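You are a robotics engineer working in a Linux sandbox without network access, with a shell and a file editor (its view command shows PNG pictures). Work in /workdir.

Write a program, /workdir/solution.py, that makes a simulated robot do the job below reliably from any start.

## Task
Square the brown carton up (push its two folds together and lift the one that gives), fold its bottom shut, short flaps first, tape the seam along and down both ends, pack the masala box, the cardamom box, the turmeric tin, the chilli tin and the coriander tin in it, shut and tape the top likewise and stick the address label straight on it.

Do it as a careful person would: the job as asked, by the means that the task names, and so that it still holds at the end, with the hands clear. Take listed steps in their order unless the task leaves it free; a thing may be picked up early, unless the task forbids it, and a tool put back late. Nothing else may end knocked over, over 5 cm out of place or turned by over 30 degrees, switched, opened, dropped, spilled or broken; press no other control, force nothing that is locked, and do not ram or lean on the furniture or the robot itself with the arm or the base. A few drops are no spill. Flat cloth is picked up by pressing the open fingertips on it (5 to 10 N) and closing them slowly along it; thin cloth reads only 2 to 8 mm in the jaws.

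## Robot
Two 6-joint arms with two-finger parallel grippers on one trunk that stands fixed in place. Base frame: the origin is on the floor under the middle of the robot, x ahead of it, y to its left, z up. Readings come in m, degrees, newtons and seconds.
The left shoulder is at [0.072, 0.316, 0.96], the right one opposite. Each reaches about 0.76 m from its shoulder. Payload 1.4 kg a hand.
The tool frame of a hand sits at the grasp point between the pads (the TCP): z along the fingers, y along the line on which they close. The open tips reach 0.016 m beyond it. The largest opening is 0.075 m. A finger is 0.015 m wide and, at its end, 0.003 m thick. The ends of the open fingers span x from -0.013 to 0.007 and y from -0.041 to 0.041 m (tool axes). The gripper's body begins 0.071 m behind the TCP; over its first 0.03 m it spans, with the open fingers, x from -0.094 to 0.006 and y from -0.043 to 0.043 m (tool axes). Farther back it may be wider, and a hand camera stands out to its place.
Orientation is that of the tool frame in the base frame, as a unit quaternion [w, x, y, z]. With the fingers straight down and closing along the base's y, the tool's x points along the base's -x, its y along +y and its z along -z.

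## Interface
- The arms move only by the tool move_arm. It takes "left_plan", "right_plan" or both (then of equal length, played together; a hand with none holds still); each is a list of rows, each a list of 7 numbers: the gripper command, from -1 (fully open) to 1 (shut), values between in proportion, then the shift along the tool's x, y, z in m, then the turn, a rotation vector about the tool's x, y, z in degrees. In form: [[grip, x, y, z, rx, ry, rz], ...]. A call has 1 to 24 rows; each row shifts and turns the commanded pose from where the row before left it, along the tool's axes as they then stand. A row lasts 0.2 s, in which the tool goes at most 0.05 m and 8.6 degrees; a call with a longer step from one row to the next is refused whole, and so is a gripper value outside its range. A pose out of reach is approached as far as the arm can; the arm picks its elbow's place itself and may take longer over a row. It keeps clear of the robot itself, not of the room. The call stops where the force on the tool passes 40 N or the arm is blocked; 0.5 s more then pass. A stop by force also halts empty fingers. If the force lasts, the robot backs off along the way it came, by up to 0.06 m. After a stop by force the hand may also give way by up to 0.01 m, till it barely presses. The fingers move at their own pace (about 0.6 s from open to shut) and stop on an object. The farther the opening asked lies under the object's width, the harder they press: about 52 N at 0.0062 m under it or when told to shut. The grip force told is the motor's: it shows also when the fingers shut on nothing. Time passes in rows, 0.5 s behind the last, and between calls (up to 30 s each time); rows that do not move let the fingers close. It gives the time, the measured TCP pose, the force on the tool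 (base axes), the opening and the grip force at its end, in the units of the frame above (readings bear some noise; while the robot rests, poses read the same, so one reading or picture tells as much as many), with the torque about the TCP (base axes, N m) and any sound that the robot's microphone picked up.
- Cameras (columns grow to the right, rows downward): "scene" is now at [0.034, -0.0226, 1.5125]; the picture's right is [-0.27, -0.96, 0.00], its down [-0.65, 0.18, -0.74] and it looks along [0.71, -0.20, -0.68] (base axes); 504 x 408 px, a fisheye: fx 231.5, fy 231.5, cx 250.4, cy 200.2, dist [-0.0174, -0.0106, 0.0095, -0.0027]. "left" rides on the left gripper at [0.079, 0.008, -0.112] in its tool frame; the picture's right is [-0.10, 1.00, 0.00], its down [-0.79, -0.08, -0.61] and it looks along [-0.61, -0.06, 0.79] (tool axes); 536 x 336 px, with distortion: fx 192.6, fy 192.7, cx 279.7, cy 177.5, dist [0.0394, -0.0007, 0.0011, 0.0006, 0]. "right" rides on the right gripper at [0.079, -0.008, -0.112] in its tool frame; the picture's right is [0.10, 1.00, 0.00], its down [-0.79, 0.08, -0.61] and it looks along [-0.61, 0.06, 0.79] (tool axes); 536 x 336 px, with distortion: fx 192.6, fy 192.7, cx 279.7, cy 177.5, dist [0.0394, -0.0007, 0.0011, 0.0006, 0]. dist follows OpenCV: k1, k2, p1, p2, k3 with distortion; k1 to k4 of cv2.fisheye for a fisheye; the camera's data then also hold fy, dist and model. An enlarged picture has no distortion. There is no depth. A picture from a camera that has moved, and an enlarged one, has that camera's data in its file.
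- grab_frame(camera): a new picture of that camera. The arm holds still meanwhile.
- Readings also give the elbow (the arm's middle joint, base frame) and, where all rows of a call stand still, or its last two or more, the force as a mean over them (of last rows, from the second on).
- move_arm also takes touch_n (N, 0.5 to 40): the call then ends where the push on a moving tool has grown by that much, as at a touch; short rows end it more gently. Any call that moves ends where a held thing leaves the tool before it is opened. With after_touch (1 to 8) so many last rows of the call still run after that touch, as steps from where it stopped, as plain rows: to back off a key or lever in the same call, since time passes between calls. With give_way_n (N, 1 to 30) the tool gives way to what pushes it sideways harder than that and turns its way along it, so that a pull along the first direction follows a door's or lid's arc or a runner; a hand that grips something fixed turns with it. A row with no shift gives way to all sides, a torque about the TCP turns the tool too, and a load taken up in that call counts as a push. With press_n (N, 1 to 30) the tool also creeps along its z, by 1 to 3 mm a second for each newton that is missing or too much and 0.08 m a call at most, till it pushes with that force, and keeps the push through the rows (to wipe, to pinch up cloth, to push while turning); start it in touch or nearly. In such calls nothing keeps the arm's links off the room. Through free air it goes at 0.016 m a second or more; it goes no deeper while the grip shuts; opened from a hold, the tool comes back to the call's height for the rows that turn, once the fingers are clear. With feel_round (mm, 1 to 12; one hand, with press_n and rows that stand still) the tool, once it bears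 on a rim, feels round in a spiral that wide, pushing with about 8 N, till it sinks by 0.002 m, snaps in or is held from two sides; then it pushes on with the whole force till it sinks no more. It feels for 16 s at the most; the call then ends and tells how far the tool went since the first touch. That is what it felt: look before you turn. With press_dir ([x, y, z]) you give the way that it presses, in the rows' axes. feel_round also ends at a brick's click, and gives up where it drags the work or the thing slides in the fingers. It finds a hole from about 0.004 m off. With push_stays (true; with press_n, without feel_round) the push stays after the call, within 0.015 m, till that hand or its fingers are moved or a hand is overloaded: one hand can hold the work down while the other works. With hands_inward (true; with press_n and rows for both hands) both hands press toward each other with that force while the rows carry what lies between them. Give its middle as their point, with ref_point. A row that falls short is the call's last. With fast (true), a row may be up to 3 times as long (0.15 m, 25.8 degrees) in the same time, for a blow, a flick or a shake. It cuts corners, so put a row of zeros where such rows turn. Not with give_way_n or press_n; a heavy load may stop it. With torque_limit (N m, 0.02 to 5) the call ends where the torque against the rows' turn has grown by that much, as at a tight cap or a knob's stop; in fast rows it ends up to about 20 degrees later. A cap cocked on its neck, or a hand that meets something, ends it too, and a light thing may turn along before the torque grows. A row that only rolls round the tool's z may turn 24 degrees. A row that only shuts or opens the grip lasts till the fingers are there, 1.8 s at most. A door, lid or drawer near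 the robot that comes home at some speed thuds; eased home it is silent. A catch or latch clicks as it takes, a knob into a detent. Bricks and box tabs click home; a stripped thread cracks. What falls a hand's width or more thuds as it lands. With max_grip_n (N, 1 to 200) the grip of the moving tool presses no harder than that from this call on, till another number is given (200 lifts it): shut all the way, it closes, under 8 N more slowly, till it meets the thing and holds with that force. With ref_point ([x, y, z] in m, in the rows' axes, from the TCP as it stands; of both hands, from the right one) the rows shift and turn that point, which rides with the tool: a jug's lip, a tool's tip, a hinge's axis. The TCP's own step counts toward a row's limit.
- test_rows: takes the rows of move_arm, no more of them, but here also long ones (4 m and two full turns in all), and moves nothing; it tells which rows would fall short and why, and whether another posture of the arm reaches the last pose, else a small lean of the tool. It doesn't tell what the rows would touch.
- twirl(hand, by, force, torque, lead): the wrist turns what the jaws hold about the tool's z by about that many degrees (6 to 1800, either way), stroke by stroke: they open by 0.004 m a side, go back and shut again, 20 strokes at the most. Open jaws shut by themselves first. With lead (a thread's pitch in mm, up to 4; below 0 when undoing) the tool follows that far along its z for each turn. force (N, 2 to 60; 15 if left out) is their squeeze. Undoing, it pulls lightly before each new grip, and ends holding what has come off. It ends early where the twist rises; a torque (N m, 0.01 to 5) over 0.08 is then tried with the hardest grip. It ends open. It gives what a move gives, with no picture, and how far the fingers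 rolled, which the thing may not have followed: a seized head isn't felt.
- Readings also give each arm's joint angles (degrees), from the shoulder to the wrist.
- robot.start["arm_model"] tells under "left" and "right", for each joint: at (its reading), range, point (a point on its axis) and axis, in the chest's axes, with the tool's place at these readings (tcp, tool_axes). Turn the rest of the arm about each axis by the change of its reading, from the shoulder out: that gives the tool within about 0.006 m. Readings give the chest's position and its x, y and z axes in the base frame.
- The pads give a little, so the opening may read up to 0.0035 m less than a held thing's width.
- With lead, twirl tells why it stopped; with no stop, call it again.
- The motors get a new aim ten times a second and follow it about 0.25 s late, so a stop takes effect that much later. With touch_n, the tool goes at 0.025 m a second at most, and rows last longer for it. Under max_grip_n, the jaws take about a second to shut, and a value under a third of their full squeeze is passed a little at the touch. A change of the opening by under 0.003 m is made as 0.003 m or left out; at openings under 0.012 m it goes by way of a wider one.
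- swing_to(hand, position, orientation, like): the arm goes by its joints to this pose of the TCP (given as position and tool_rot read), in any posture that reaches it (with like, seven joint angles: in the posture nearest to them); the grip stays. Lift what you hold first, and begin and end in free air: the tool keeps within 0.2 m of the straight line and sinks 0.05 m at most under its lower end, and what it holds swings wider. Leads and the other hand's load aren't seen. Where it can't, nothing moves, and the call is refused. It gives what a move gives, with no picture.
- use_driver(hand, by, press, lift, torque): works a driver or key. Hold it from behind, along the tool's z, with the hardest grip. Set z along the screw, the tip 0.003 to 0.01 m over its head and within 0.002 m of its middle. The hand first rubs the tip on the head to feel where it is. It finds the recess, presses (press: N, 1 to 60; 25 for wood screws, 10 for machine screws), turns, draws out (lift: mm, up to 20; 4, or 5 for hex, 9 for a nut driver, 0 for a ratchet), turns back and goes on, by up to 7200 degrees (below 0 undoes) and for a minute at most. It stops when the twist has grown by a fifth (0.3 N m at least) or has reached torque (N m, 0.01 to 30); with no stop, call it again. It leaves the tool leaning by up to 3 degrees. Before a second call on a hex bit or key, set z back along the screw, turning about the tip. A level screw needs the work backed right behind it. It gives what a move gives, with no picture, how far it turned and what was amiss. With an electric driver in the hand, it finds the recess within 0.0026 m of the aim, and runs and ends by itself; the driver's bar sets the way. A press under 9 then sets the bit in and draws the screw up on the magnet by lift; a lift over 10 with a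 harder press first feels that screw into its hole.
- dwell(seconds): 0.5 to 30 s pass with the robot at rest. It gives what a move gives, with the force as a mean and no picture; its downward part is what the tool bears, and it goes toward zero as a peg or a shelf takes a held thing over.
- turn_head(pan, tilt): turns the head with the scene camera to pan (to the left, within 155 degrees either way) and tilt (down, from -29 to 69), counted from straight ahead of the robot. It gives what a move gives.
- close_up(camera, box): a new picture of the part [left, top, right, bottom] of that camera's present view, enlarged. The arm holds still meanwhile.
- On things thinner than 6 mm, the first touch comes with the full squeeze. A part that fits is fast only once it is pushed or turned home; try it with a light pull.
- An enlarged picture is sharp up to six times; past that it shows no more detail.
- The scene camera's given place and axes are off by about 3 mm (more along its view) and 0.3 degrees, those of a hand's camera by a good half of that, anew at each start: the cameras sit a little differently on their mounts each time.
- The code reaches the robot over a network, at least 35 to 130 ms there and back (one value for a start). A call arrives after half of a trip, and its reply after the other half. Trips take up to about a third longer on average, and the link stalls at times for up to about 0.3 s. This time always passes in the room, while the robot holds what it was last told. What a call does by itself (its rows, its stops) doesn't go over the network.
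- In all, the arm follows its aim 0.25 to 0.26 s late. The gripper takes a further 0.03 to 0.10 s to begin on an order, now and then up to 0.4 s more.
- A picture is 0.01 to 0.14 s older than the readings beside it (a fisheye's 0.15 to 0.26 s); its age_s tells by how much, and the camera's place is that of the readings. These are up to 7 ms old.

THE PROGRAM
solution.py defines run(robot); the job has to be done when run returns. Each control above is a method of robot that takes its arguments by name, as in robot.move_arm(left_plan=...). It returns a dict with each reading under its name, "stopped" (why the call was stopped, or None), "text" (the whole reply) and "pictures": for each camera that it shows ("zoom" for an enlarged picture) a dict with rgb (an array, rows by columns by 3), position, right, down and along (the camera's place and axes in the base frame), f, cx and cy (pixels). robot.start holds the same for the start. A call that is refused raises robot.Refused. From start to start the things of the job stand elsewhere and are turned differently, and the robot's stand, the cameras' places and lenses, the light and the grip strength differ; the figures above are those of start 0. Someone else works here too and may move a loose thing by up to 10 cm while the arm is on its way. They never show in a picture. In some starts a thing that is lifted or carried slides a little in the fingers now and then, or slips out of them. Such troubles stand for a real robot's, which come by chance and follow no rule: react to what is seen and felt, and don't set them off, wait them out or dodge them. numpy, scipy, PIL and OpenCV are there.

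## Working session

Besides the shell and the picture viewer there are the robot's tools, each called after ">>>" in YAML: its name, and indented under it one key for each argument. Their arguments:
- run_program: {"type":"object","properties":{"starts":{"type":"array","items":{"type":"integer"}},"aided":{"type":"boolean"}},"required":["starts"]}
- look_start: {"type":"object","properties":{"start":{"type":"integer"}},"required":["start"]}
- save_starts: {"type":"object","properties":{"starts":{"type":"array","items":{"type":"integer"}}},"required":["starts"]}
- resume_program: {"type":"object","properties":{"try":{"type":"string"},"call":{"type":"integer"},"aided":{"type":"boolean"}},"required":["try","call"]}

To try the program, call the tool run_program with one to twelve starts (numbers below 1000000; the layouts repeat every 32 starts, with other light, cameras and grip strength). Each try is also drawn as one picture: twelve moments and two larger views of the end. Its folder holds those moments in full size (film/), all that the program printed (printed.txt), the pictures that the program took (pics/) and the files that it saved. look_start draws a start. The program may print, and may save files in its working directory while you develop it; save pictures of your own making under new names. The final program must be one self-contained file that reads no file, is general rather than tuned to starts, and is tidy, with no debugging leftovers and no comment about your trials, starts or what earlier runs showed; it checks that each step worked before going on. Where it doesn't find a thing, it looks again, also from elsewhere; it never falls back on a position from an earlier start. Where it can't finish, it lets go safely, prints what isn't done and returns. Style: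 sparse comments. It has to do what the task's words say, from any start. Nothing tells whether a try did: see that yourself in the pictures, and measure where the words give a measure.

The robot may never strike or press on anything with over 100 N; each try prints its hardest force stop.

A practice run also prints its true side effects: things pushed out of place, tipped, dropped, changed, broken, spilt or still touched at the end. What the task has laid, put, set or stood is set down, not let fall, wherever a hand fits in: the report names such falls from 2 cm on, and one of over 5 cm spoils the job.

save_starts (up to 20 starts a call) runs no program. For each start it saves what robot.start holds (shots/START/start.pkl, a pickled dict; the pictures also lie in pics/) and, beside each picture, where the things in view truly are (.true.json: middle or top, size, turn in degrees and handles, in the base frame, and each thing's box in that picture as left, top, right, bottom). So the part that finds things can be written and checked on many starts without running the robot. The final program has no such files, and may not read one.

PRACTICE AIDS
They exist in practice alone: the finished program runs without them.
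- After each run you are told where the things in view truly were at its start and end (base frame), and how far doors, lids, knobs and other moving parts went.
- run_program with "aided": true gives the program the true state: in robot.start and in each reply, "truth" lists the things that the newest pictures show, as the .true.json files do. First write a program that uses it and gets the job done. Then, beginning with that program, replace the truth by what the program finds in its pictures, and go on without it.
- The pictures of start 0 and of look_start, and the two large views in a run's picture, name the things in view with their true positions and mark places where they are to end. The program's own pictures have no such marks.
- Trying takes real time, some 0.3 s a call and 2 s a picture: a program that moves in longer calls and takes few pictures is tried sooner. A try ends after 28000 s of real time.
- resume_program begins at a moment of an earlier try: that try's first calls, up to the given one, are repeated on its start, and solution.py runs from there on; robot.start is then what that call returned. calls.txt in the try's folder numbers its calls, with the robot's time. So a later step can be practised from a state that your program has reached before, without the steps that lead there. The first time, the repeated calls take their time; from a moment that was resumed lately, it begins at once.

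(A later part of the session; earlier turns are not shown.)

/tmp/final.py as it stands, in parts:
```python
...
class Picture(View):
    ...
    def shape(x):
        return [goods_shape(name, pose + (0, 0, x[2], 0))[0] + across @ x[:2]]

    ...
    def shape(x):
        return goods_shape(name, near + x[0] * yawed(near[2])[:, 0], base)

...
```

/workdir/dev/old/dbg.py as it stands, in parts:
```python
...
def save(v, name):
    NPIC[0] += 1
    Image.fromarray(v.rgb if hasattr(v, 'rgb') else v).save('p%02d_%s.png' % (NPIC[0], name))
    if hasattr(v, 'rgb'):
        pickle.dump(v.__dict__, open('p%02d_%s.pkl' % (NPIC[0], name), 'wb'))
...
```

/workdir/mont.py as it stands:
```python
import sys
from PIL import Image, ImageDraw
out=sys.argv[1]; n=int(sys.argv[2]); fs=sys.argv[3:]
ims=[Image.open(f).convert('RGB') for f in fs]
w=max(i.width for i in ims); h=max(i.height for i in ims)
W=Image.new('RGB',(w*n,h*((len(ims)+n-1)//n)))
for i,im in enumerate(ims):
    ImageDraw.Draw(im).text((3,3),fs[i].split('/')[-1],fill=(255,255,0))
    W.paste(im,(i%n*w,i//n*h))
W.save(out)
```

View /tmp/m.png

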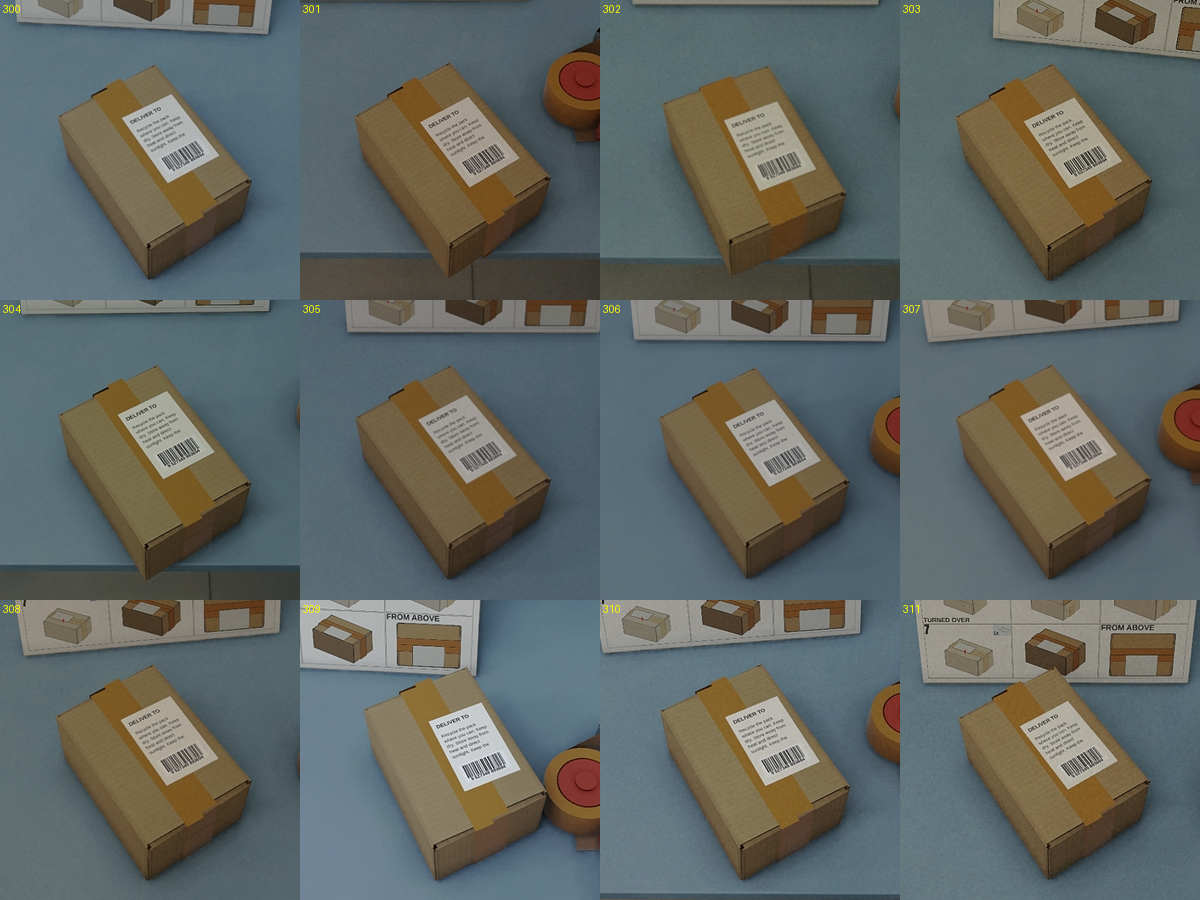

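View /workdir/runs/154_start302/film.png

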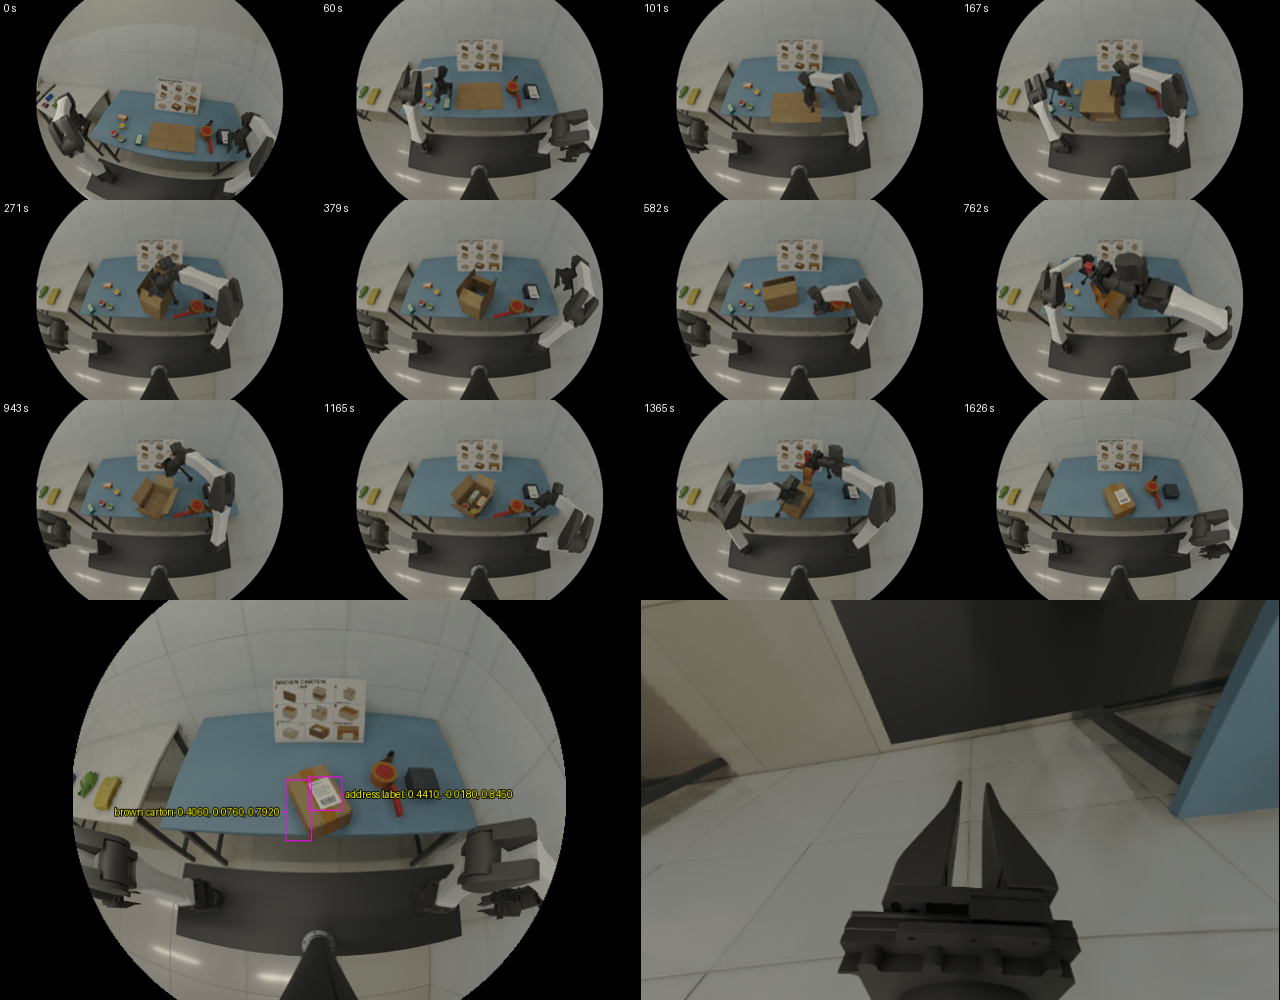

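```bash
cd /workdir; cat > packs.py <<'EOF'
import sys,glob,re
import numpy as np, cv2
from PIL import Image, ImageDraw
ds=sorted(glob.glob('/workdir/runs/%s_start*'%sys.argv[1])); n=4; S=300
out=Image.new('RGB',(n*S,S*((len(ds)+n-1)//n)))
for i,d in enumerate(ds):
    fs=sorted(glob.glob(d+'/pics/*zoom*.png'),key=lambda f:int(re.findall(r'(\d+)_zoom',f)[0]))
    best=None
    for f in fs[len(fs)//2:]:
        a=np.array(Image.open(f).convert('RGB')); h,w=a.shape[:2]
        c=cv2.cvtColor(a[int(h*.3):int(h*.75),int(w*.3):int(w*.7)],cv2.COLOR_RGB2HSV)
        g=((c[...,0]>38)&(c[...,0]<60)&(c[...,1]>90)).sum(); brown=((c[...,0]>10)&(c[...,0]<24)&(c[...,1]>90)).mean()
        if g>150 and brown>0.4 and best is None: best=f
    if best is None: continue
    im=Image.open(best).convert('RGB'); w,h=im.size
    im=im.crop((int(w*.2),int(h*.25),int(w*.8),int(h*.85))).resize((S,S)); ImageDraw.Draw(im).text((3,3),d.split('start')[1]+' '+best.split('/')[-1],fill='yellow')
    out.paste(im,(S*(i%n),S*(i//n)))
out.save('/tmp/m.png')
EOF
python3 packs.py 154
```

```text
(no output)
```

View /tmp/m.png

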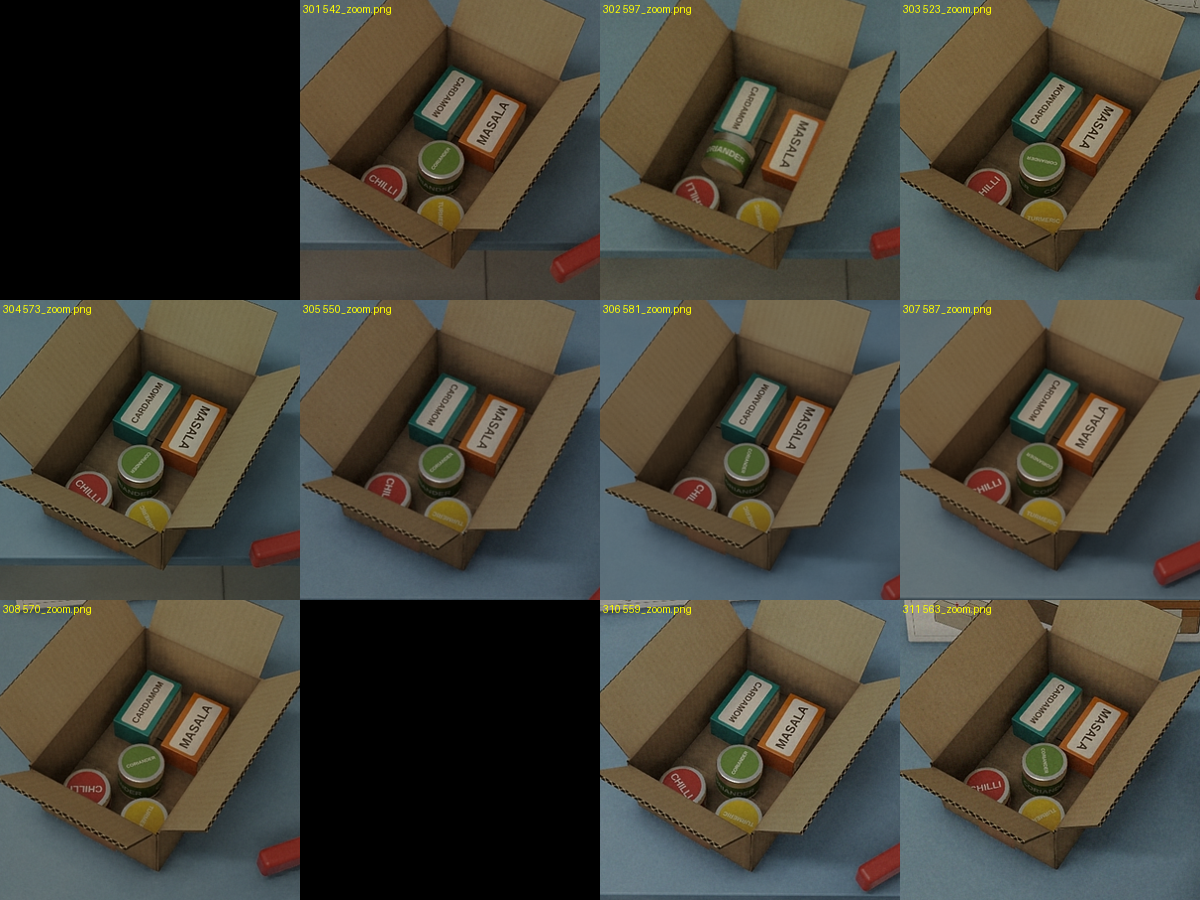

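```bash
cd /workdir; ls runs/154_start302/pics/*.png | sed 's/.*\///' | tr '\n' ' '; grep -v "s move_arm$\|close_up$\|grab_frame$" runs/154_start302/calls.txt | head
```

```text
000_left.png 000_right.png 000_scene.png 006_scene.png 007_zoom.png 008_zoom.png 009_zoom.png 010_zoom.png 013_left.png 015_left.png 018_left.png 022_zoom.png 024_right.png 027_right.png 029_right.png 033_zoom.png 034_zoom.png 037_left.png 063_zoom.png 086_zoom.png 101_zoom.png 102_zoom.png 106_right.png 119_zoom.png 120_zoom.png 135_zoom.png 149_zoom.png 162_zoom.png 176_zoom.png 189_zoom.png 204_zoom.png 220_zoom.png 232_zoom.png 246_zoom.png 259_zoom.png 260_zoom.png 267_right.png 270_right.png 274_right.png 279_zoom.png 287_zoom.png 291_right.png 295_right.png 303_zoom.png 304_zoom.png 305_zoom.png 320_zoom.png 326_right.png 329_right.png 333_right.png 337_zoom.png 347_zoom.png 349_right.png 395_right.png 398_right.png 407_zoom.png 428_zoom.png 445_zoom.png 485_zoom.png 486_zoom.png 490_left.png 500_zoom.png 508_zoom.png 509_zoom.png 515_left.png 525_zoom.png 532_zoom.png 533_zoom.png 538_left.png 548_zoom.png 555_zoom.png 556_zoom.png 560_left.png 569_zoom.png 576_zoom.png 577_zoom.png 581_left.png 590_zoom.png 597_zoom.png 608_zoom.png 620_zoom.png 651_zoom.png 652_zoom.png 662_zoom.png 667_right.png 670_right.png 674_right.png 678_zoom.png 687_zoom.png 689_right.png 728_right.png 731_right.png 740_zoom.png 741_zoom.png 744_right.png 755_zoom.png 765_zoom.png 775_zoom.png 776_zoom.png 779_right.png 789_zoom.png 808_zoom.png 827_zoom.png 1 1.3 s turn_head
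```

```bash
cd /workdir; P=runs/154_start302/pics; python3 mont.py /tmp/m.png 3 $P/576_zoom.png $P/577_zoom.png $P/581_left.png $P/590_zoom.png $P/597_zoom.png $P/608_zoom.png; python3 -c "
from PIL import Image
im=Image.open('/tmp/m.png'); im.resize((im.width*3//4,im.height*3//4)).save('/tmp/m.png')"
```

```text
(no output)
```

View /tmp/m.png

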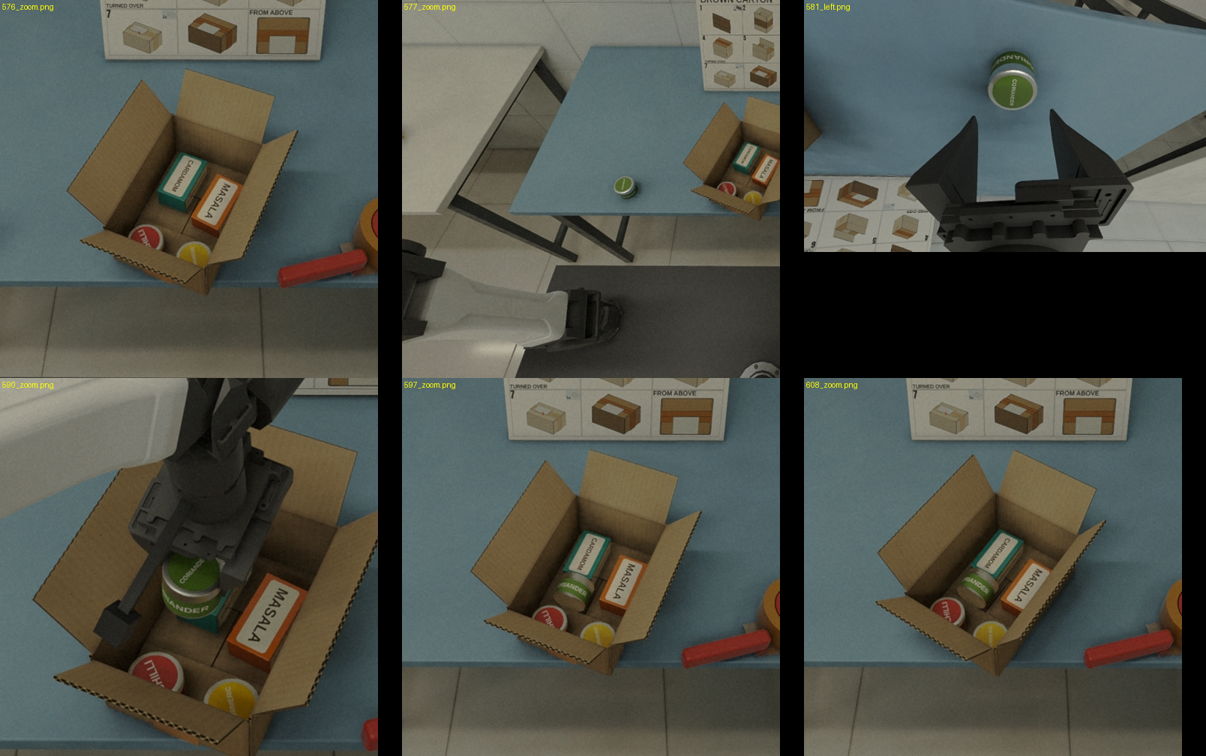

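```bash
cd /workdir/dev; ./upto stick_label; grep -h "^ *inside " /workdir/runs/1{48,50,51}_*/log.txt | awk '{print $NF}' | sort -n | uniq -c | tail -8
```

```text
      8 2
      9 3
      2 4
     12 5
     15 6
      5 7
      1 8
      1 10
```

>>> run_program:
  starts: [408,409,410,411,412,413,414,415,416,417,418,419]
  aided: true

```text
start 408: the program ran to its end; ended at 1456 s after 712 calls; force stops 0; side effects: none; picture: runs/155_start408/film.png
truly, at the start (base frame, m): masala box middle [0.337, 0.451, 0.758], turned 41.0 degrees; brown carton inside top [0.366, 0.141, 0.818], turned -104.0 degrees; cardamom box middle [0.614, 0.327, 0.758], turned -95.0 degrees; turmeric tin middle [0.431, 0.306, 0.76], turned -154.0 degrees; chilli tin middle [0.251, 0.238, 0.76], turned -153.0 degrees; coriander tin middle [0.609, 0.196, 0.76], turned 167.0 degrees; address label middle [0.268, -0.523, 0.815], turned -61.0 degrees; brown carton back bottom flap middle [0.287, 0.006, 0.751], turned to 0.0 degrees (shut 90.0, open 0.0); brown carton back wall middle [0.373, -0.016, 0.751], turned to 178.0 degrees (shut 90.0, open 0.0); brown carton front bottom flap middle [0.323, 0.151, 0.742], turned to 0.0 degrees (shut 90.0, open 0.0); brown carton back top flap middle [0.459, -0.037, 0.751], turned to 0.0 degrees (shut 90.0, open 0.0); brown carton left bottom flap middle [0.336, 0.184, 0.748], turned to 0.0 degrees (shut 90.0, open 0.0); brown carton left wall middle [0.418, 0.164, 0.748], turned to 2.0 degrees (shut 90.0, open 0.0); brown carton front top flap middle [0.496, 0.108, 0.742], turned to 0.0 degrees (shut 90.0, open 0.0); brown carton left top flap middle [0.5, 0.143, 0.748], turned to 0.0 degrees (shut 90.0, open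 0.0); red tape gun middle [0.388, -0.331, 0.769], turned 2.0 degrees
truly, at the end (base frame, m): brown carton middle [0.411, 0.066, 0.792], turned 34.0 degrees; coriander tin middle [0.44, -0.007, 0.766], turned -151.0 degrees; address label middle [0.459, -0.021, 0.845], turned -56.0 degrees; label feeder middle [0.291, -0.51, 0.777], turned -61.0 degrees
truly, parts that move: brown carton back bottom flap turns from 90 (shut) to 0 (open) degrees: 0 at the start, -28.1 to 90.5 on the way, 90 at the end; brown carton back wall turns from 90 (shut) to 0 (open) degrees: 178 at the start, 45 to 178 on the way, 92.5 at the end; brown carton front bottom flap turns from 90 (shut) to 0 (open) degrees: 0 at the start, -4.4 to 90.4 on the way, 90 at the end; brown carton back top flap turns from 90 (shut) to 0 (open) degrees: 0 at the start, -81.4 to 90.3 on the way, 90.3 at the end; brown carton left bottom flap turns from 90 (shut) to 0 (open) degrees: 0 at the start, 0 to 172 on the way, 89.7 at the end; brown carton left wall turns from 90 (shut) to 0 (open) degrees: 2 at the start, 2 to 135 on the way, 87.5 at the end; brown carton front top flap turns from 90 (shut) to 0 (open) degrees: 0 at the start, -71.3 to 90.3 on the way, 90.3 at the end; brown carton left top flap turns from 90 (shut) to 0 (open) degrees: 0 at the start, -77.3 to 111.3 on the way, 90 at the end

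start 409: the program ran to its end; ended at 1459 s after 697 calls; force stops 0; side effects: none; picture: runs/155_start409/film.png
truly, at the start (base frame, m): brown carton middle [0.465, 0.025, 0.742], turned -90.0 degrees; masala box middle [0.495, 0.335, 0.758], turned -4.0 degrees; brown carton inside top [0.42, 0.025, 0.818], turned -90.0 degrees; cardamom box middle [0.666, 0.088, 0.758], turned -151.0 degrees; turmeric tin middle [0.491, 0.24, 0.76], turned -99.0 degrees; chilli tin middle [0.309, 0.332, 0.76], turned 12.0 degrees; coriander tin middle [0.482, 0.423, 0.76], turned 25.0 degrees; address label middle [0.455, -0.48, 0.815], turned -90.0 degrees; label feeder middle [0.481, -0.48, 0.777], turned -90.0 degrees; red tape gun middle [0.488, -0.331, 0.769], turned 2.0 degrees; brown carton right bottom flap middle [0.38, -0.16, 0.744], turned to -0.0 degrees (shut 90.0, open 0.0); brown carton back bottom flap middle [0.376, -0.125, 0.751], turned to 0.0 degrees (shut 90.0, open 0.0); brown carton right wall middle [0.465, -0.16, 0.744], turned to 2.0 degrees (shut 90.0, open 0.0); brown carton back wall middle [0.465, -0.125, 0.751], turned to 178.0 degrees (shut 90.0, open 0.0); brown carton back top flap middle [0.554, -0.125, 0.751], turned to 0.0 degrees (shut 90.0, open 0.0)
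truly, at the end (base frame, m): brown carton middle [0.401, 0.065, 0.792], turned 32.0 degrees; coriander tin middle [0.43, -0.01, 0.766], turned 40.0 degrees; address label middle [0.45, -0.018, 0.845], turned -59.0 degrees
truly, parts that move: brown carton right bottom flap turns from 90 (shut) to 0 (open) degrees: -0 at the start, -0 to 172 on the way, 89.9 at the end; brown carton back bottom flap turns from 90 (shut) to 0 (open) degrees: 0 at the start, -31.4 to 90.5 on the way, 90 at the end; brown carton right wall turns from 90 (shut) to 0 (open) degrees: 2 at the start, 2 to 135 on the way, 87.5 at the end; brown carton back wall turns from 90 (shut) to 0 (open) degrees: 178 at the start, 45 to 178 on the way, 92.5 at the end; brown carton back top flap turns from 90 (shut) to 0 (open) degrees: 0 at the start, -81.4 to 90.3 on the way, 90.3 at the end; brown carton left bottom flap turns from 90 (shut) to 0 (open) degrees: 0 at the start, 0 to 172 on the way, 89.7 at the end; brown carton front bottom flap turns from 90 (shut) to 0 (open) degrees: 0 at the start, -3.5 to 90.5 on the way, 90 at the end; brown carton left wall turns from 90 (shut) to 0 (open) degrees: 2 at the start, 2 to 135 on the way, 87.5 at the end

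start 410: the program ran to its end; ended at 1454 s after 691 calls; force stops 0; side effects: none; picture: runs/155_start410/film.png
truly, at the start (base frame, m): brown carton middle [0.415, 0.025, 0.742], turned -90.0 degrees; masala box middle [0.545, 0.387, 0.758], turned -44.0 degrees; brown carton inside top [0.37, 0.025, 0.818], turned -90.0 degrees; cardamom box middle [0.6, 0.022, 0.758], turned 141.0 degrees; turmeric tin middle [0.444, 0.411, 0.76], turned 16.0 degrees; chilli tin middle [0.262, 0.298, 0.76], turned 51.0 degrees; coriander tin middle [0.486, 0.285, 0.76], turned -4.0 degrees; address label middle [0.405, -0.48, 0.815], turned -90.0 degrees; brown carton back bottom flap middle [0.326, -0.125, 0.751], turned to 0.0 degrees (shut 90.0, open 0.0); brown carton back wall middle [0.415, -0.125, 0.751], turned to 178.0 degrees (shut 90.0, open 0.0); brown carton front bottom flap middle [0.326, 0.025, 0.742], turned to 0.0 degrees (shut 90.0, open 0.0); brown carton left bottom flap middle [0.33, 0.06, 0.748], turned to 0.0 degrees (shut 90.0, open 0.0); brown carton left wall middle [0.415, 0.06, 0.748], turned to 2.0 degrees (shut 90.0, open 0.0); brown carton back top flap middle [0.504, -0.125, 0.751], turned to 0.0 degrees (shut 90.0, open 0.0); brown carton front top flap middle [0.504, 0.025, 0.742], turned to 0.0 degrees (shut 90.0, open 0.0); brown carton left top flap middle [0.5, 0.06, 0.748], turned to 0.0 degrees (shut 90.0, open 0.0)
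truly, at the end (base frame, m): brown carton middle [0.397, 0.066, 0.792], turned 32.0 degrees; coriander tin middle [0.423, -0.006, 0.766], turned 29.0 degrees; address label middle [0.449, -0.02, 0.845], turned -59.0 degrees
truly, parts that move: brown carton back bottom flap turns from 90 (shut) to 0 (open) degrees: 0 at the start, -30.7 to 90.5 on the way, 90 at the end; brown carton back wall turns from 90 (shut) to 0 (open) degrees: 178 at the start, 45 to 178 on the way, 92.6 at the end; brown carton front bottom flap turns from 90 (shut) to 0 (open) degrees: 0 at the start, -4.1 to 90.5 on the way, 90 at the end; brown carton left bottom flap turns from 90 (shut) to 0 (open) degrees: 0 at the start, 0 to 172 on the way, 89.7 at the end; brown carton left wall turns from 90 (shut) to 0 (open) degrees: 2 at the start, 2 to 135 on the way, 87.4 at the end; brown carton back top flap turns from 90 (shut) to 0 (open) degrees: 0 at the start, -80.6 to 90.3 on the way, 90.3 at the end; brown carton front top flap turns from 90 (shut) to 0 (open) degrees: 0 at the start, -77.2 to 90.3 on the way, 90.3 at the end; brown carton left top flap turns from 90 (shut) to 0 (open) degrees: 0 at the start, -73.2 to 111.8 on the way, 90 at the end

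start 411: the program ran to its end; ended at 1654 s after 787 calls; force stops 0; side effects: none; picture: runs/155_start411/film.png
truly, at the start (base frame, m): brown carton middle [0.4, 0.102, 0.742], turned -96.0 degrees; masala box middle [0.559, 0.461, 0.758], turned 31.0 degrees; brown carton inside top [0.356, 0.107, 0.818], turned -96.0 degrees; cardamom box middle [0.526, 0.33, 0.758], turned 66.0 degrees; turmeric tin middle [0.379, 0.351, 0.76], turned 112.0 degrees; chilli tin middle [0.414, 0.541, 0.76], turned -5.0 degrees; coriander tin middle [0.428, 0.437, 0.76], turned 112.0 degrees; address label middle [0.413, -0.384, 0.815], turned -111.0 degrees; label feeder middle [0.438, -0.393, 0.777], turned -111.0 degrees; red tape gun middle [0.439, -0.231, 0.769], turned 2.0 degrees; brown carton right wall middle [0.379, -0.082, 0.744], turned to 2.0 degrees (shut 90.0, open 0.0); brown carton right bottom flap middle [0.295, -0.072, 0.744], turned to -0.0 degrees (shut 90.0, open 0.0); brown carton back wall middle [0.383, -0.047, 0.751], turned to 178.0 degrees (shut 90.0, open 0.0); brown carton back bottom flap middle [0.295, -0.037, 0.751], turned to 0.0 degrees (shut 90.0, open 0.0); brown carton back top flap middle [0.471, -0.057, 0.751], turned to 0.0 degrees (shut 90.0, open 0.0)
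truly, at the end (base frame, m): brown carton middle [0.397, 0.068, 0.792], turned 33.0 degrees; coriander tin middle [0.412, -0.008, 0.767], turned 124.0 degrees; address label middle [0.453, -0.019, 0.845], turned -60.0 degrees
truly, parts that move: brown carton right wall turns from 90 (shut) to 0 (open) degrees: 2 at the start, 2 to 135 on the way, 87.5 at the end; brown carton right bottom flap turns from 90 (shut) to 0 (open) degrees: -0 at the start, -0 to 172 on the way, 89.9 at the end; brown carton back wall turns from 90 (shut) to 0 (open) degrees: 178 at the start, 45 to 178 on the way, 92.5 at the end; brown carton back bottom flap turns from 90 (shut) to 0 (open) degrees: 0 at the start, -32.8 to 90.5 on the way, 90 at the end; brown carton back top flap turns from 90 (shut) to 0 (open) degrees: 0 at the start, -83.6 to 90.3 on the way, 90.3 at the end; brown carton front bottom flap turns from 90 (shut) to 0 (open) degrees: 0 at the start, -4.4 to 90.5 on the way, 90 at the end; brown carton left bottom flap turns from 90 (shut) to 0 (open) degrees: 0 at the start, -0.2 to 172 on the way, 89.7 at the end; brown carton left wall turns from 90 (shut) to 0 (open) degrees: 2 at the start, 2 to 103.6 on the way, 87.5 at the end

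start 412: the program ran to its end; ended at 1618 s after 777 calls; force stops 0; side effects: none; picture: runs/155_start412/film.png
truly, at the start (base frame, m): brown carton middle [0.415, 0.075, 0.742], turned -90.0 degrees; masala box middle [0.49, 0.444, 0.758], turned -144.0 degrees; brown carton inside top [0.37, 0.075, 0.818], turned -90.0 degrees; cardamom box middle [0.553, 0.277, 0.758], turned 27.0 degrees; turmeric tin middle [0.27, 0.364, 0.76], turned -55.0 degrees; chilli tin middle [0.374, 0.37, 0.76], turned 18.0 degrees; coriander tin middle [0.624, 0.187, 0.76], turned -115.0 degrees; address label middle [0.405, -0.43, 0.815], turned -90.0 degrees; brown carton back bottom flap middle [0.326, -0.075, 0.751], turned to 0.0 degrees (shut 90.0, open 0.0); brown carton front bottom flap middle [0.326, 0.075, 0.742], turned to 0.0 degrees (shut 90.0, open 0.0); brown carton left bottom flap middle [0.33, 0.11, 0.748], turned to 0.0 degrees (shut 90.0, open 0.0); brown carton back wall middle [0.415, -0.075, 0.751], turned to 178.0 degrees (shut 90.0, open 0.0); brown carton left wall middle [0.415, 0.11, 0.748], turned to 2.0 degrees (shut 90.0, open 0.0); brown carton back top flap middle [0.504, -0.075, 0.751], turned to 0.0 degrees (shut 90.0, open 0.0); brown carton front top flap middle [0.504, 0.075, 0.742], turned to 0.0 degrees (shut 90.0, open 0.0); brown carton left top flap middle [0.5, 0.11, 0.748], turned to 0.0 degrees (shut 90.0, open 0.0)
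truly, at the end (base frame, m): brown carton middle [0.398, 0.054, 0.792], turned 33.0 degrees; coriander tin middle [0.421, -0.024, 0.767], turned -70.0 degrees; address label middle [0.447, -0.037, 0.845], turned -57.0 degrees
truly, parts that move: brown carton back bottom flap turns from 90 (shut) to 0 (open) degrees: 0 at the start, -31.6 to 90.5 on the way, 90 at the end; brown carton front bottom flap turns from 90 (shut) to 0 (open) degrees: 0 at the start, -5.3 to 90.5 on the way, 90 at the end; brown carton left bottom flap turns from 90 (shut) to 0 (open) degrees: 0 at the start, 0 to 172 on the way, 89.7 at the end; brown carton back wall turns from 90 (shut) to 0 (open) degrees: 178 at the start, 45 to 178 on the way, 92.6 at the end; brown carton left wall turns from 90 (shut) to 0 (open) degrees: 2 at the start, 2 to 103 on the way, 87.4 at the end; brown carton back top flap turns from 90 (shut) to 0 (open) degrees: 0 at the start, -79.7 to 90.3 on the way, 90.2 at the end; brown carton front top flap turns from 90 (shut) to 0 (open) degrees: 0 at the start, -75.8 to 90.3 on the way, 90.3 at the end; brown carton left top flap turns from 90 (shut) to 0 (open) degrees: 0 at the start, -74.3 to 116.3 on the way, 89.9 at the end

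start 413: the program ran to its end; ended at 1648 s after 770 calls; force stops 0; side effects: none; picture: runs/155_start413/film.png
truly, at the start (base frame, m): brown carton middle [0.298, 0.12, 0.742], turned -76.0 degrees; masala box middle [0.3, 0.31, 0.758], turned 92.0 degrees; brown carton inside top [0.255, 0.109, 0.818], turned -76.0 degrees; cardamom box middle [0.491, 0.519, 0.758], turned 115.0 degrees; turmeric tin middle [0.254, 0.464, 0.76], turned -127.0 degrees; chilli tin middle [0.347, 0.406, 0.76], turned 68.0 degrees; coriander tin middle [0.534, 0.29, 0.76], turned -107.0 degrees; brown carton back bottom flap middle [0.249, -0.047, 0.751], turned to 0.0 degrees (shut 90.0, open 0.0); brown carton back wall middle [0.335, -0.025, 0.751], turned to 178.0 degrees (shut 90.0, open 0.0); brown carton front bottom flap middle [0.212, 0.098, 0.742], turned to 0.0 degrees (shut 90.0, open 0.0); brown carton left bottom flap middle [0.207, 0.133, 0.748], turned to 0.0 degrees (shut 90.0, open 0.0); brown carton left wall middle [0.289, 0.154, 0.748], turned to 2.0 degrees (shut 90.0, open 0.0); brown carton back top flap middle [0.421, -0.003, 0.751], turned to 0.0 degrees (shut 90.0, open 0.0); brown carton front top flap middle [0.384, 0.142, 0.742], turned to 0.0 degrees (shut 90.0, open 0.0); brown carton left top flap middle [0.372, 0.175, 0.748], turned to 0.0 degrees (shut 90.0, open 0.0); red tape gun middle [0.388, -0.231, 0.769], turned 2.0 degrees
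truly, at the end (base frame, m): brown carton middle [0.411, 0.061, 0.792], turned 32.0 degrees; coriander tin middle [0.424, -0.025, 0.767], turned -46.0 degrees; address label middle [0.304, -0.4, 0.815], turned -110.0 degrees; label feeder middle [0.315, -0.403, 0.777], turned -110.0 degrees
truly, parts that move: brown carton back bottom flap turns from 90 (shut) to 0 (open) degrees: 0 at the start, -19.3 to 90.5 on the way, 90 at the end; brown carton back wall turns from 90 (shut) to 0 (open) degrees: 178 at the start, 45 to 178 on the way, 92.5 at the end; brown carton front bottom flap turns from 90 (shut) to 0 (open) degrees: 0 at the start, -4.3 to 90.4 on the way, 90.2 at the end; brown carton left bottom flap turns from 90 (shut) to 0 (open) degrees: 0 at the start, 0 to 172 on the way, 89.7 at the end; brown carton left wall turns from 90 (shut) to 0 (open) degrees: 2 at the start, 2 to 106.7 on the way, 87.5 at the end; brown carton back top flap turns from 90 (shut) to 0 (open) degrees: 0 at the start, -81.4 to 90.3 on the way, 90.3 at the end; brown carton front top flap turns from 90 (shut) to 0 (open) degrees: 0 at the start, -73.3 to 90.3 on the way, 90.3 at the end; brown carton left top flap turns from 90 (shut) to 0 (open) degrees: 0 at the start, -73.9 to 113.2 on the way, 90 at the end
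FAILED stick_label the label is not on the carton

start 414: the program ran to its end; ended at 1650 s after 785 calls; force stops 0; side effects: none; picture: runs/155_start414/film.png
truly, at the start (base frame, m): brown carton middle [0.389, 0.026, 0.742], turned -97.0 degrees; masala box middle [0.334, 0.298, 0.758], turned 66.0 degrees; brown carton inside top [0.345, 0.032, 0.818], turned -97.0 degrees; cardamom box middle [0.471, 0.217, 0.758], turned -150.0 degrees; turmeric tin middle [0.208, 0.276, 0.76], turned 87.0 degrees; chilli tin middle [0.461, 0.321, 0.76], turned -12.0 degrees; coriander tin middle [0.597, 0.047, 0.76], turned 166.0 degrees; address label middle [0.24, -0.48, 0.815], turned -97.0 degrees; label feeder middle [0.265, -0.483, 0.777], turned -97.0 degrees; red tape gun middle [0.388, -0.331, 0.769], turned 2.0 degrees; brown carton right bottom flap middle [0.281, -0.147, 0.744], turned to -0.0 degrees (shut 90.0, open 0.0); brown carton right wall middle [0.365, -0.158, 0.744], turned to 2.0 degrees (shut 90.0, open 0.0); brown carton back bottom flap middle [0.282, -0.111, 0.751], turned to 0.0 degrees (shut 90.0, open 0.0); brown carton back wall middle [0.37, -0.123, 0.751], turned to 178.0 degrees (shut 90.0, open 0.0); brown carton back top flap middle [0.458, -0.134, 0.751], turned to 0.0 degrees (shut 90.0, open 0.0)
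truly, at the end (base frame, m): brown carton middle [0.395, 0.079, 0.792], turned 28.0 degrees; coriander tin middle [0.411, 0.002, 0.766], turned -143.0 degrees; address label middle [0.445, -0.009, 0.845], turned -63.0 degrees; label feeder middle [0.265, -0.483, 0.777], turned -97.0 degrees
truly, parts that move: brown carton right bottom flap turns from 90 (shut) to 0 (open) degrees: -0 at the start, -0.4 to 172 on the way, 89.8 at the end; brown carton right wall turns from 90 (shut) to 0 (open) degrees: 2 at the start, 2 to 100.4 on the way, 87.5 at the end; brown carton back bottom flap turns from 90 (shut) to 0 (open) degrees: 0 at the start, -30 to 90.5 on the way, 90 at the end; brown carton back wall turns from 90 (shut) to 0 (open) degrees: 178 at the start, 45 to 178 on the way, 92.5 at the end; brown carton back top flap turns from 90 (shut) to 0 (open) degrees: 0 at the start, -82.6 to 90.3 on the way, 90.3 at the end; brown carton left bottom flap turns from 90 (shut) to 0 (open) degrees: 0 at the start, -0.1 to 172 on the way, 89.7 at the end; brown carton front bottom flap turns from 90 (shut) to 0 (open) degrees: 0 at the start, -4.3 to 90.5 on the way, 90 at the end; brown carton left wall turns from 90 (shut) to 0 (open) degrees: 2 at the start, 2 to 135 on the way, 87.5 at the end

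start 415: the program ran to its end; ended at 1472 s after 726 calls; force stops 0; side effects: none; picture: runs/155_start415/film.png
truly, at the start (base frame, m): brown carton middle [0.439, 0.12, 0.742], turned -95.0 degrees; masala box middle [0.59, 0.315, 0.758], turned 6.0 degrees; brown carton inside top [0.395, 0.124, 0.818], turned -95.0 degrees; cardamom box middle [0.351, 0.406, 0.758], turned -150.0 degrees; turmeric tin middle [0.683, 0.197, 0.76], turned 160.0 degrees; chilli tin middle [0.461, 0.328, 0.76], turned 172.0 degrees; coriander tin middle [0.496, 0.436, 0.76], turned 145.0 degrees; address label middle [0.439, -0.518, 0.815], turned -77.0 degrees; brown carton back bottom flap middle [0.337, -0.021, 0.751], turned to 0.0 degrees (shut 90.0, open 0.0); brown carton back wall middle [0.425, -0.029, 0.751], turned to 178.0 degrees (shut 90.0, open 0.0); brown carton front bottom flap middle [0.351, 0.128, 0.742], turned to 0.0 degrees (shut 90.0, open 0.0); brown carton left bottom flap middle [0.358, 0.163, 0.748], turned to 0.0 degrees (shut 90.0, open 0.0); brown carton left wall middle [0.443, 0.155, 0.748], turned to 2.0 degrees (shut 90.0, open 0.0); brown carton back top flap middle [0.514, -0.038, 0.751], turned to 0.0 degrees (shut 90.0, open 0.0); brown carton left top flap middle [0.527, 0.147, 0.748], turned to 0.0 degrees (shut 90.0, open 0.0); brown carton front top flap middle [0.528, 0.112, 0.742], turned to 0.0 degrees (shut 90.0, open 0.0)
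truly, at the end (base frame, m): brown carton middle [0.396, 0.072, 0.792], turned 28.0 degrees; coriander tin middle [0.416, -0.007, 0.766], turned 153.0 degrees; address label middle [0.446, -0.019, 0.845], turned -62.0 degrees
truly, parts that move: brown carton back bottom flap turns from 90 (shut) to 0 (open) degrees: 0 at the start, -29.7 to 90.5 on the way, 90 at the end; brown carton back wall turns from 90 (shut) to 0 (open) degrees: 178 at the start, 45 to 178 on the way, 92.6 at the end; brown carton front bottom flap turns from 90 (shut) to 0 (open) degrees: 0 at the start, -5.6 to 90.5 on the way, 90 at the end; brown carton left bottom flap turns from 90 (shut) to 0 (open) degrees: 0 at the start, 0 to 172 on the way, 89.7 at the end; brown carton left wall turns from 90 (shut) to 0 (open) degrees: 2 at the start, 2 to 135 on the way, 87.4 at the end; brown carton back top flap turns from 90 (shut) to 0 (open) degrees: 0 at the start, -77.4 to 90.3 on the way, 90.2 at the end; brown carton left top flap turns from 90 (shut) to 0 (open) degrees: 0 at the start, -76.5 to 115.2 on the way, 89.9 at the end; brown carton front top flap turns from 90 (shut) to 0 (open) degrees: 0 at the start, -72.8 to 90.3 on the way, 90.2 at the end

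start 416: the program ran to its end; ended at 1415 s after 693 calls; force stops 1, the hardest at 44 N; side effects: none; picture: runs/155_start416/film.png
truly, at the start (base frame, m): masala box middle [0.46, 0.426, 0.758], turned 59.0 degrees; brown carton inside top [0.485, 0.128, 0.818], turned -104.0 degrees; cardamom box middle [0.586, 0.473, 0.758], turned -104.0 degrees; turmeric tin middle [0.677, 0.32, 0.76], turned 44.0 degrees; chilli tin middle [0.341, 0.356, 0.76], turned -115.0 degrees; coriander tin middle [0.684, 0.105, 0.76], turned -145.0 degrees; address label middle [0.406, -0.443, 0.815], turned -112.0 degrees; label feeder middle [0.43, -0.453, 0.777], turned -112.0 degrees; brown carton left bottom flap middle [0.455, 0.172, 0.748], turned to 0.0 degrees (shut 90.0, open 0.0); brown carton front bottom flap middle [0.442, 0.139, 0.742], turned to 0.0 degrees (shut 90.0, open 0.0); red tape gun middle [0.538, -0.281, 0.769], turned 2.0 degrees; brown carton left wall middle [0.537, 0.152, 0.748], turned to 2.0 degrees (shut 90.0, open 0.0); brown carton back bottom flap middle [0.406, -0.007, 0.751], turned to 0.0 degrees (shut 90.0, open 0.0); brown carton right bottom flap middle [0.401, -0.042, 0.744], turned to -0.0 degrees (shut 90.0, open 0.0); brown carton back wall middle [0.492, -0.028, 0.751], turned to 178.0 degrees (shut 90.0, open 0.0); brown carton left top flap middle [0.619, 0.131, 0.748], turned to 0.0 degrees (shut 90.0, open 0.0)
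truly, at the end (base frame, m): brown carton middle [0.408, 0.071, 0.792], turned 33.0 degrees; coriander tin middle [0.425, -0.006, 0.767], turned -104.0 degrees; address label middle [0.459, -0.015, 0.845], turned -58.0 degrees
truly, parts that move: brown carton left bottom flap turns from 90 (shut) to 0 (open) degrees: 0 at the start, 0 to 172 on the way, 89.7 at the end; brown carton front bottom flap turns from 90 (shut) to 0 (open) degrees: 0 at the start, -5.1 to 90.4 on the way, 90 at the end; brown carton left wall turns from 90 (shut) to 0 (open) degrees: 2 at the start, 2 to 101.2 on the way, 87.4 at the end; brown carton back bottom flap turns from 90 (shut) to 0 (open) degrees: 0 at the start, -24.4 to 90.5 on the way, 90 at the end; brown carton right bottom flap turns from 90 (shut) to 0 (open) degrees: -0 at the start, -0.3 to 172 on the way, 89.9 at the end; brown carton back wall turns from 90 (shut) to 0 (open) degrees: 178 at the start, 45 to 178 on the way, 92.6 at the end; brown carton left top flap turns from 90 (shut) to 0 (open) degrees: 0 at the start, -72.3 to 115.9 on the way, 90 at the end; brown carton right wall turns from 90 (shut) to 0 (open) degrees: 2 at the start, 2 to 135 on the way, 87.4 at the end

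start 417: the program ran to its end; ended at 1697 s after 809 calls; force stops 0; side effects: none; picture: runs/155_start417/film.png
truly, at the start (base frame, m): brown carton middle [0.354, 0.114, 0.742], turned -67.0 degrees; masala box middle [0.6, 0.451, 0.758], turned 135.0 degrees; brown carton inside top [0.312, 0.096, 0.818], turned -67.0 degrees; cardamom box middle [0.317, 0.455, 0.758], turned -159.0 degrees; turmeric tin middle [0.444, 0.369, 0.76], turned 114.0 degrees; chilli tin middle [0.361, 0.55, 0.76], turned -108.0 degrees; coriander tin middle [0.413, 0.284, 0.76], turned -9.0 degrees; address label middle [0.345, -0.41, 0.815], turned -82.0 degrees; brown carton back bottom flap middle [0.33, -0.059, 0.751], turned to 0.0 degrees (shut 90.0, open 0.0); brown carton front bottom flap middle [0.272, 0.079, 0.742], turned to 0.0 degrees (shut 90.0, open 0.0); brown carton left bottom flap middle [0.262, 0.113, 0.748], turned to 0.0 degrees (shut 90.0, open 0.0); brown carton back wall middle [0.412, -0.024, 0.751], turned to 178.0 degrees (shut 90.0, open 0.0); brown carton left wall middle [0.34, 0.146, 0.748], turned to 2.0 degrees (shut 90.0, open 0.0); brown carton left top flap middle [0.418, 0.179, 0.748], turned to 0.0 degrees (shut 90.0, open 0.0); brown carton back top flap middle [0.494, 0.01, 0.751], turned to 0.0 degrees (shut 90.0, open 0.0); brown carton front top flap middle [0.435, 0.148, 0.742], turned to 0.0 degrees (shut 90.0, open 0.0)
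truly, at the end (base frame, m): brown carton middle [0.407, 0.071, 0.792], turned 25.0 degrees; coriander tin middle [0.426, -0.005, 0.766], turned 14.0 degrees; address label middle [0.453, -0.023, 0.845], turned -65.0 degrees; label feeder middle [0.37, -0.406, 0.777], turned -82.0 degrees
truly, parts that move: brown carton back bottom flap turns from 90 (shut) to 0 (open) degrees: 0 at the start, -29.1 to 90.5 on the way, 90 at the end; brown carton front bottom flap turns from 90 (shut) to 0 (open) degrees: 0 at the start, -4.5 to 90.4 on the way, 90 at the end; brown carton left bottom flap turns from 90 (shut) to 0 (open) degrees: 0 at the start, 0 to 172 on the way, 89.7 at the end; brown carton back wall turns from 90 (shut) to 0 (open) degrees: 178 at the start, 45 to 178 on the way, 92.6 at the end; brown carton left wall turns from 90 (shut) to 0 (open) degrees: 2 at the start, 2 to 102.7 on the way, 87.4 at the end; brown carton left top flap turns from 90 (shut) to 0 (open) degrees: 0 at the start, -76.5 to 116.1 on the way, 89.9 at the end; brown carton back top flap turns from 90 (shut) to 0 (open) degrees: 0 at the start, -79.4 to 90.3 on the way, 90.3 at the end; brown carton front top flap turns from 90 (shut) to 0 (open) degrees: 0 at the start, -69 to 90.3 on the way, 90.3 at the end

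start 418: the program ran to its end; ended at 1640 s after 748 calls; force stops 0; side effects: none; picture: runs/155_start418/film.png
truly, at the start (base frame, m): masala box middle [0.378, 0.426, 0.758], turned -6.0 degrees; brown carton inside top [0.456, 0.168, 0.818], turned -120.0 degrees; cardamom box middle [0.659, 0.379, 0.758], turned -106.0 degrees; turmeric tin middle [0.619, 0.585, 0.76], turned 94.0 degrees; chilli tin middle [0.512, 0.554, 0.76], turned -97.0 degrees; coriander tin middle [0.548, 0.383, 0.76], turned 50.0 degrees; address label middle [0.397, -0.371, 0.815], turned -89.0 degrees; label feeder middle [0.423, -0.37, 0.777], turned -89.0 degrees; red tape gun middle [0.488, -0.181, 0.769], turned 2.0 degrees; brown carton right top flap middle [0.477, -0.057, 0.744], turned to -0.0 degrees (shut 90.0, open 0.0); brown carton right wall middle [0.403, -0.016, 0.744], turned to 2.0 degrees (shut 90.0, open 0.0); brown carton back top flap middle [0.498, -0.029, 0.751], turned to 0.0 degrees (shut 90.0, open 0.0); brown carton right bottom flap middle [0.33, 0.027, 0.744], turned to -0.0 degrees (shut 90.0, open 0.0); brown carton back wall middle [0.421, 0.015, 0.751], turned to 178.0 degrees (shut 90.0, open 0.0)
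truly, at the end (base frame, m): brown carton middle [0.408, 0.079, 0.792], turned 33.0 degrees; coriander tin middle [0.433, 0.008, 0.766], turned -1.0 degrees; address label middle [0.469, -0.003, 0.845], turned -57.0 degrees
truly, parts that move: brown carton right top flap turns from 90 (shut) to 0 (open) degrees: -0 at the start, -79.5 to 118.4 on the way, 90 at the end; brown carton right wall turns from 90 (shut) to 0 (open) degrees: 2 at the start, 2 to 135 on the way, 87.5 at the end; brown carton back top flap turns from 90 (shut) to 0 (open) degrees: 0 at the start, -78.7 to 90.3 on the way, 90.3 at the end; brown carton right bottom flap turns from 90 (shut) to 0 (open) degrees: -0 at the start, -0 to 172 on the way, 89.9 at the end; brown carton back wall turns from 90 (shut) to 0 (open) degrees: 178 at the start, 45 to 178 on the way, 92.5 at the end; brown carton back bottom flap turns from 90 (shut) to 0 (open) degrees: 0 at the start, -19.8 to 90.5 on the way, 90 at the end; brown carton front bottom flap turns from 90 (shut) to 0 (open) degrees: 0 at the start, -4 to 90.5 on the way, 90 at the end; brown carton left bottom flap turns from 90 (shut) to 0 (open) degrees: 0 at the start, -0.1 to 172 on the way, 89.7 at the end

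start 419: the program ran to its end; ended at 1605 s after 765 calls; force stops 0; side effects: none; picture: runs/155_start419/film.png
truly, at the start (base frame, m): brown carton middle [0.424, 0.126, 0.742], turned -91.0 degrees; masala box middle [0.315, 0.299, 0.758], turned -98.0 degrees; brown carton inside top [0.379, 0.127, 0.818], turned -91.0 degrees; cardamom box middle [0.584, 0.362, 0.758], turned 14.0 degrees; turmeric tin middle [0.396, 0.35, 0.76], turned -86.0 degrees; chilli tin middle [0.507, 0.467, 0.76], turned 75.0 degrees; coriander tin middle [0.622, 0.484, 0.76], turned -100.0 degrees; address label middle [0.494, -0.416, 0.815], turned -95.0 degrees; brown carton back bottom flap middle [0.332, -0.022, 0.751], turned to 0.0 degrees (shut 90.0, open 0.0); brown carton back wall middle [0.421, -0.024, 0.751], turned to 178.0 degrees (shut 90.0, open 0.0); brown carton front bottom flap middle [0.335, 0.128, 0.742], turned to 0.0 degrees (shut 90.0, open 0.0); brown carton left bottom flap middle [0.34, 0.163, 0.748], turned to 0.0 degrees (shut 90.0, open 0.0); brown carton left wall middle [0.425, 0.161, 0.748], turned to 2.0 degrees (shut 90.0, open 0.0); brown carton back top flap middle [0.51, -0.026, 0.751], turned to 0.0 degrees (shut 90.0, open 0.0); brown carton left top flap middle [0.509, 0.159, 0.748], turned to 0.0 degrees (shut 90.0, open 0.0); brown carton front top flap middle [0.513, 0.124, 0.742], turned to 0.0 degrees (shut 90.0, open 0.0)
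truly, at the end (base frame, m): brown carton middle [0.412, 0.061, 0.792], turned 33.0 degrees; coriander tin middle [0.432, -0.013, 0.767], turned -87.0 degrees; address label middle [0.463, -0.022, 0.845], turned -58.0 degrees
truly, parts that move: brown carton back bottom flap turns from 90 (shut) to 0 (open) degrees: 0 at the start, -31.5 to 90.5 on the way, 90 at the end; brown carton back wall turns from 90 (shut) to 0 (open) degrees: 178 at the start, 45 to 178 on the way, 92.4 at the end; brown carton front bottom flap turns from 90 (shut) to 0 (open) degrees: 0 at the start, -4.1 to 90.5 on the way, 90 at the end; brown carton left bottom flap turns from 90 (shut) to 0 (open) degrees: 0 at the start, 0 to 172 on the way, 89.7 at the end; brown carton left wall turns from 90 (shut) to 0 (open) degrees: 2 at the start, 2 to 108.2 on the way, 87.6 at the end; brown carton back top flap turns from 90 (shut) to 0 (open) degrees: 0 at the start, -76.3 to 90.3 on the way, 90.3 at the end; brown carton left top flap turns from 90 (shut) to 0 (open) degrees: 0 at the start, -76.2 to 114.6 on the way, 90 at the end; brown carton front top flap turns from 90 (shut) to 0 (open) degrees: 0 at the start, -73 to 90.3 on the way, 90.3 at the end
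```

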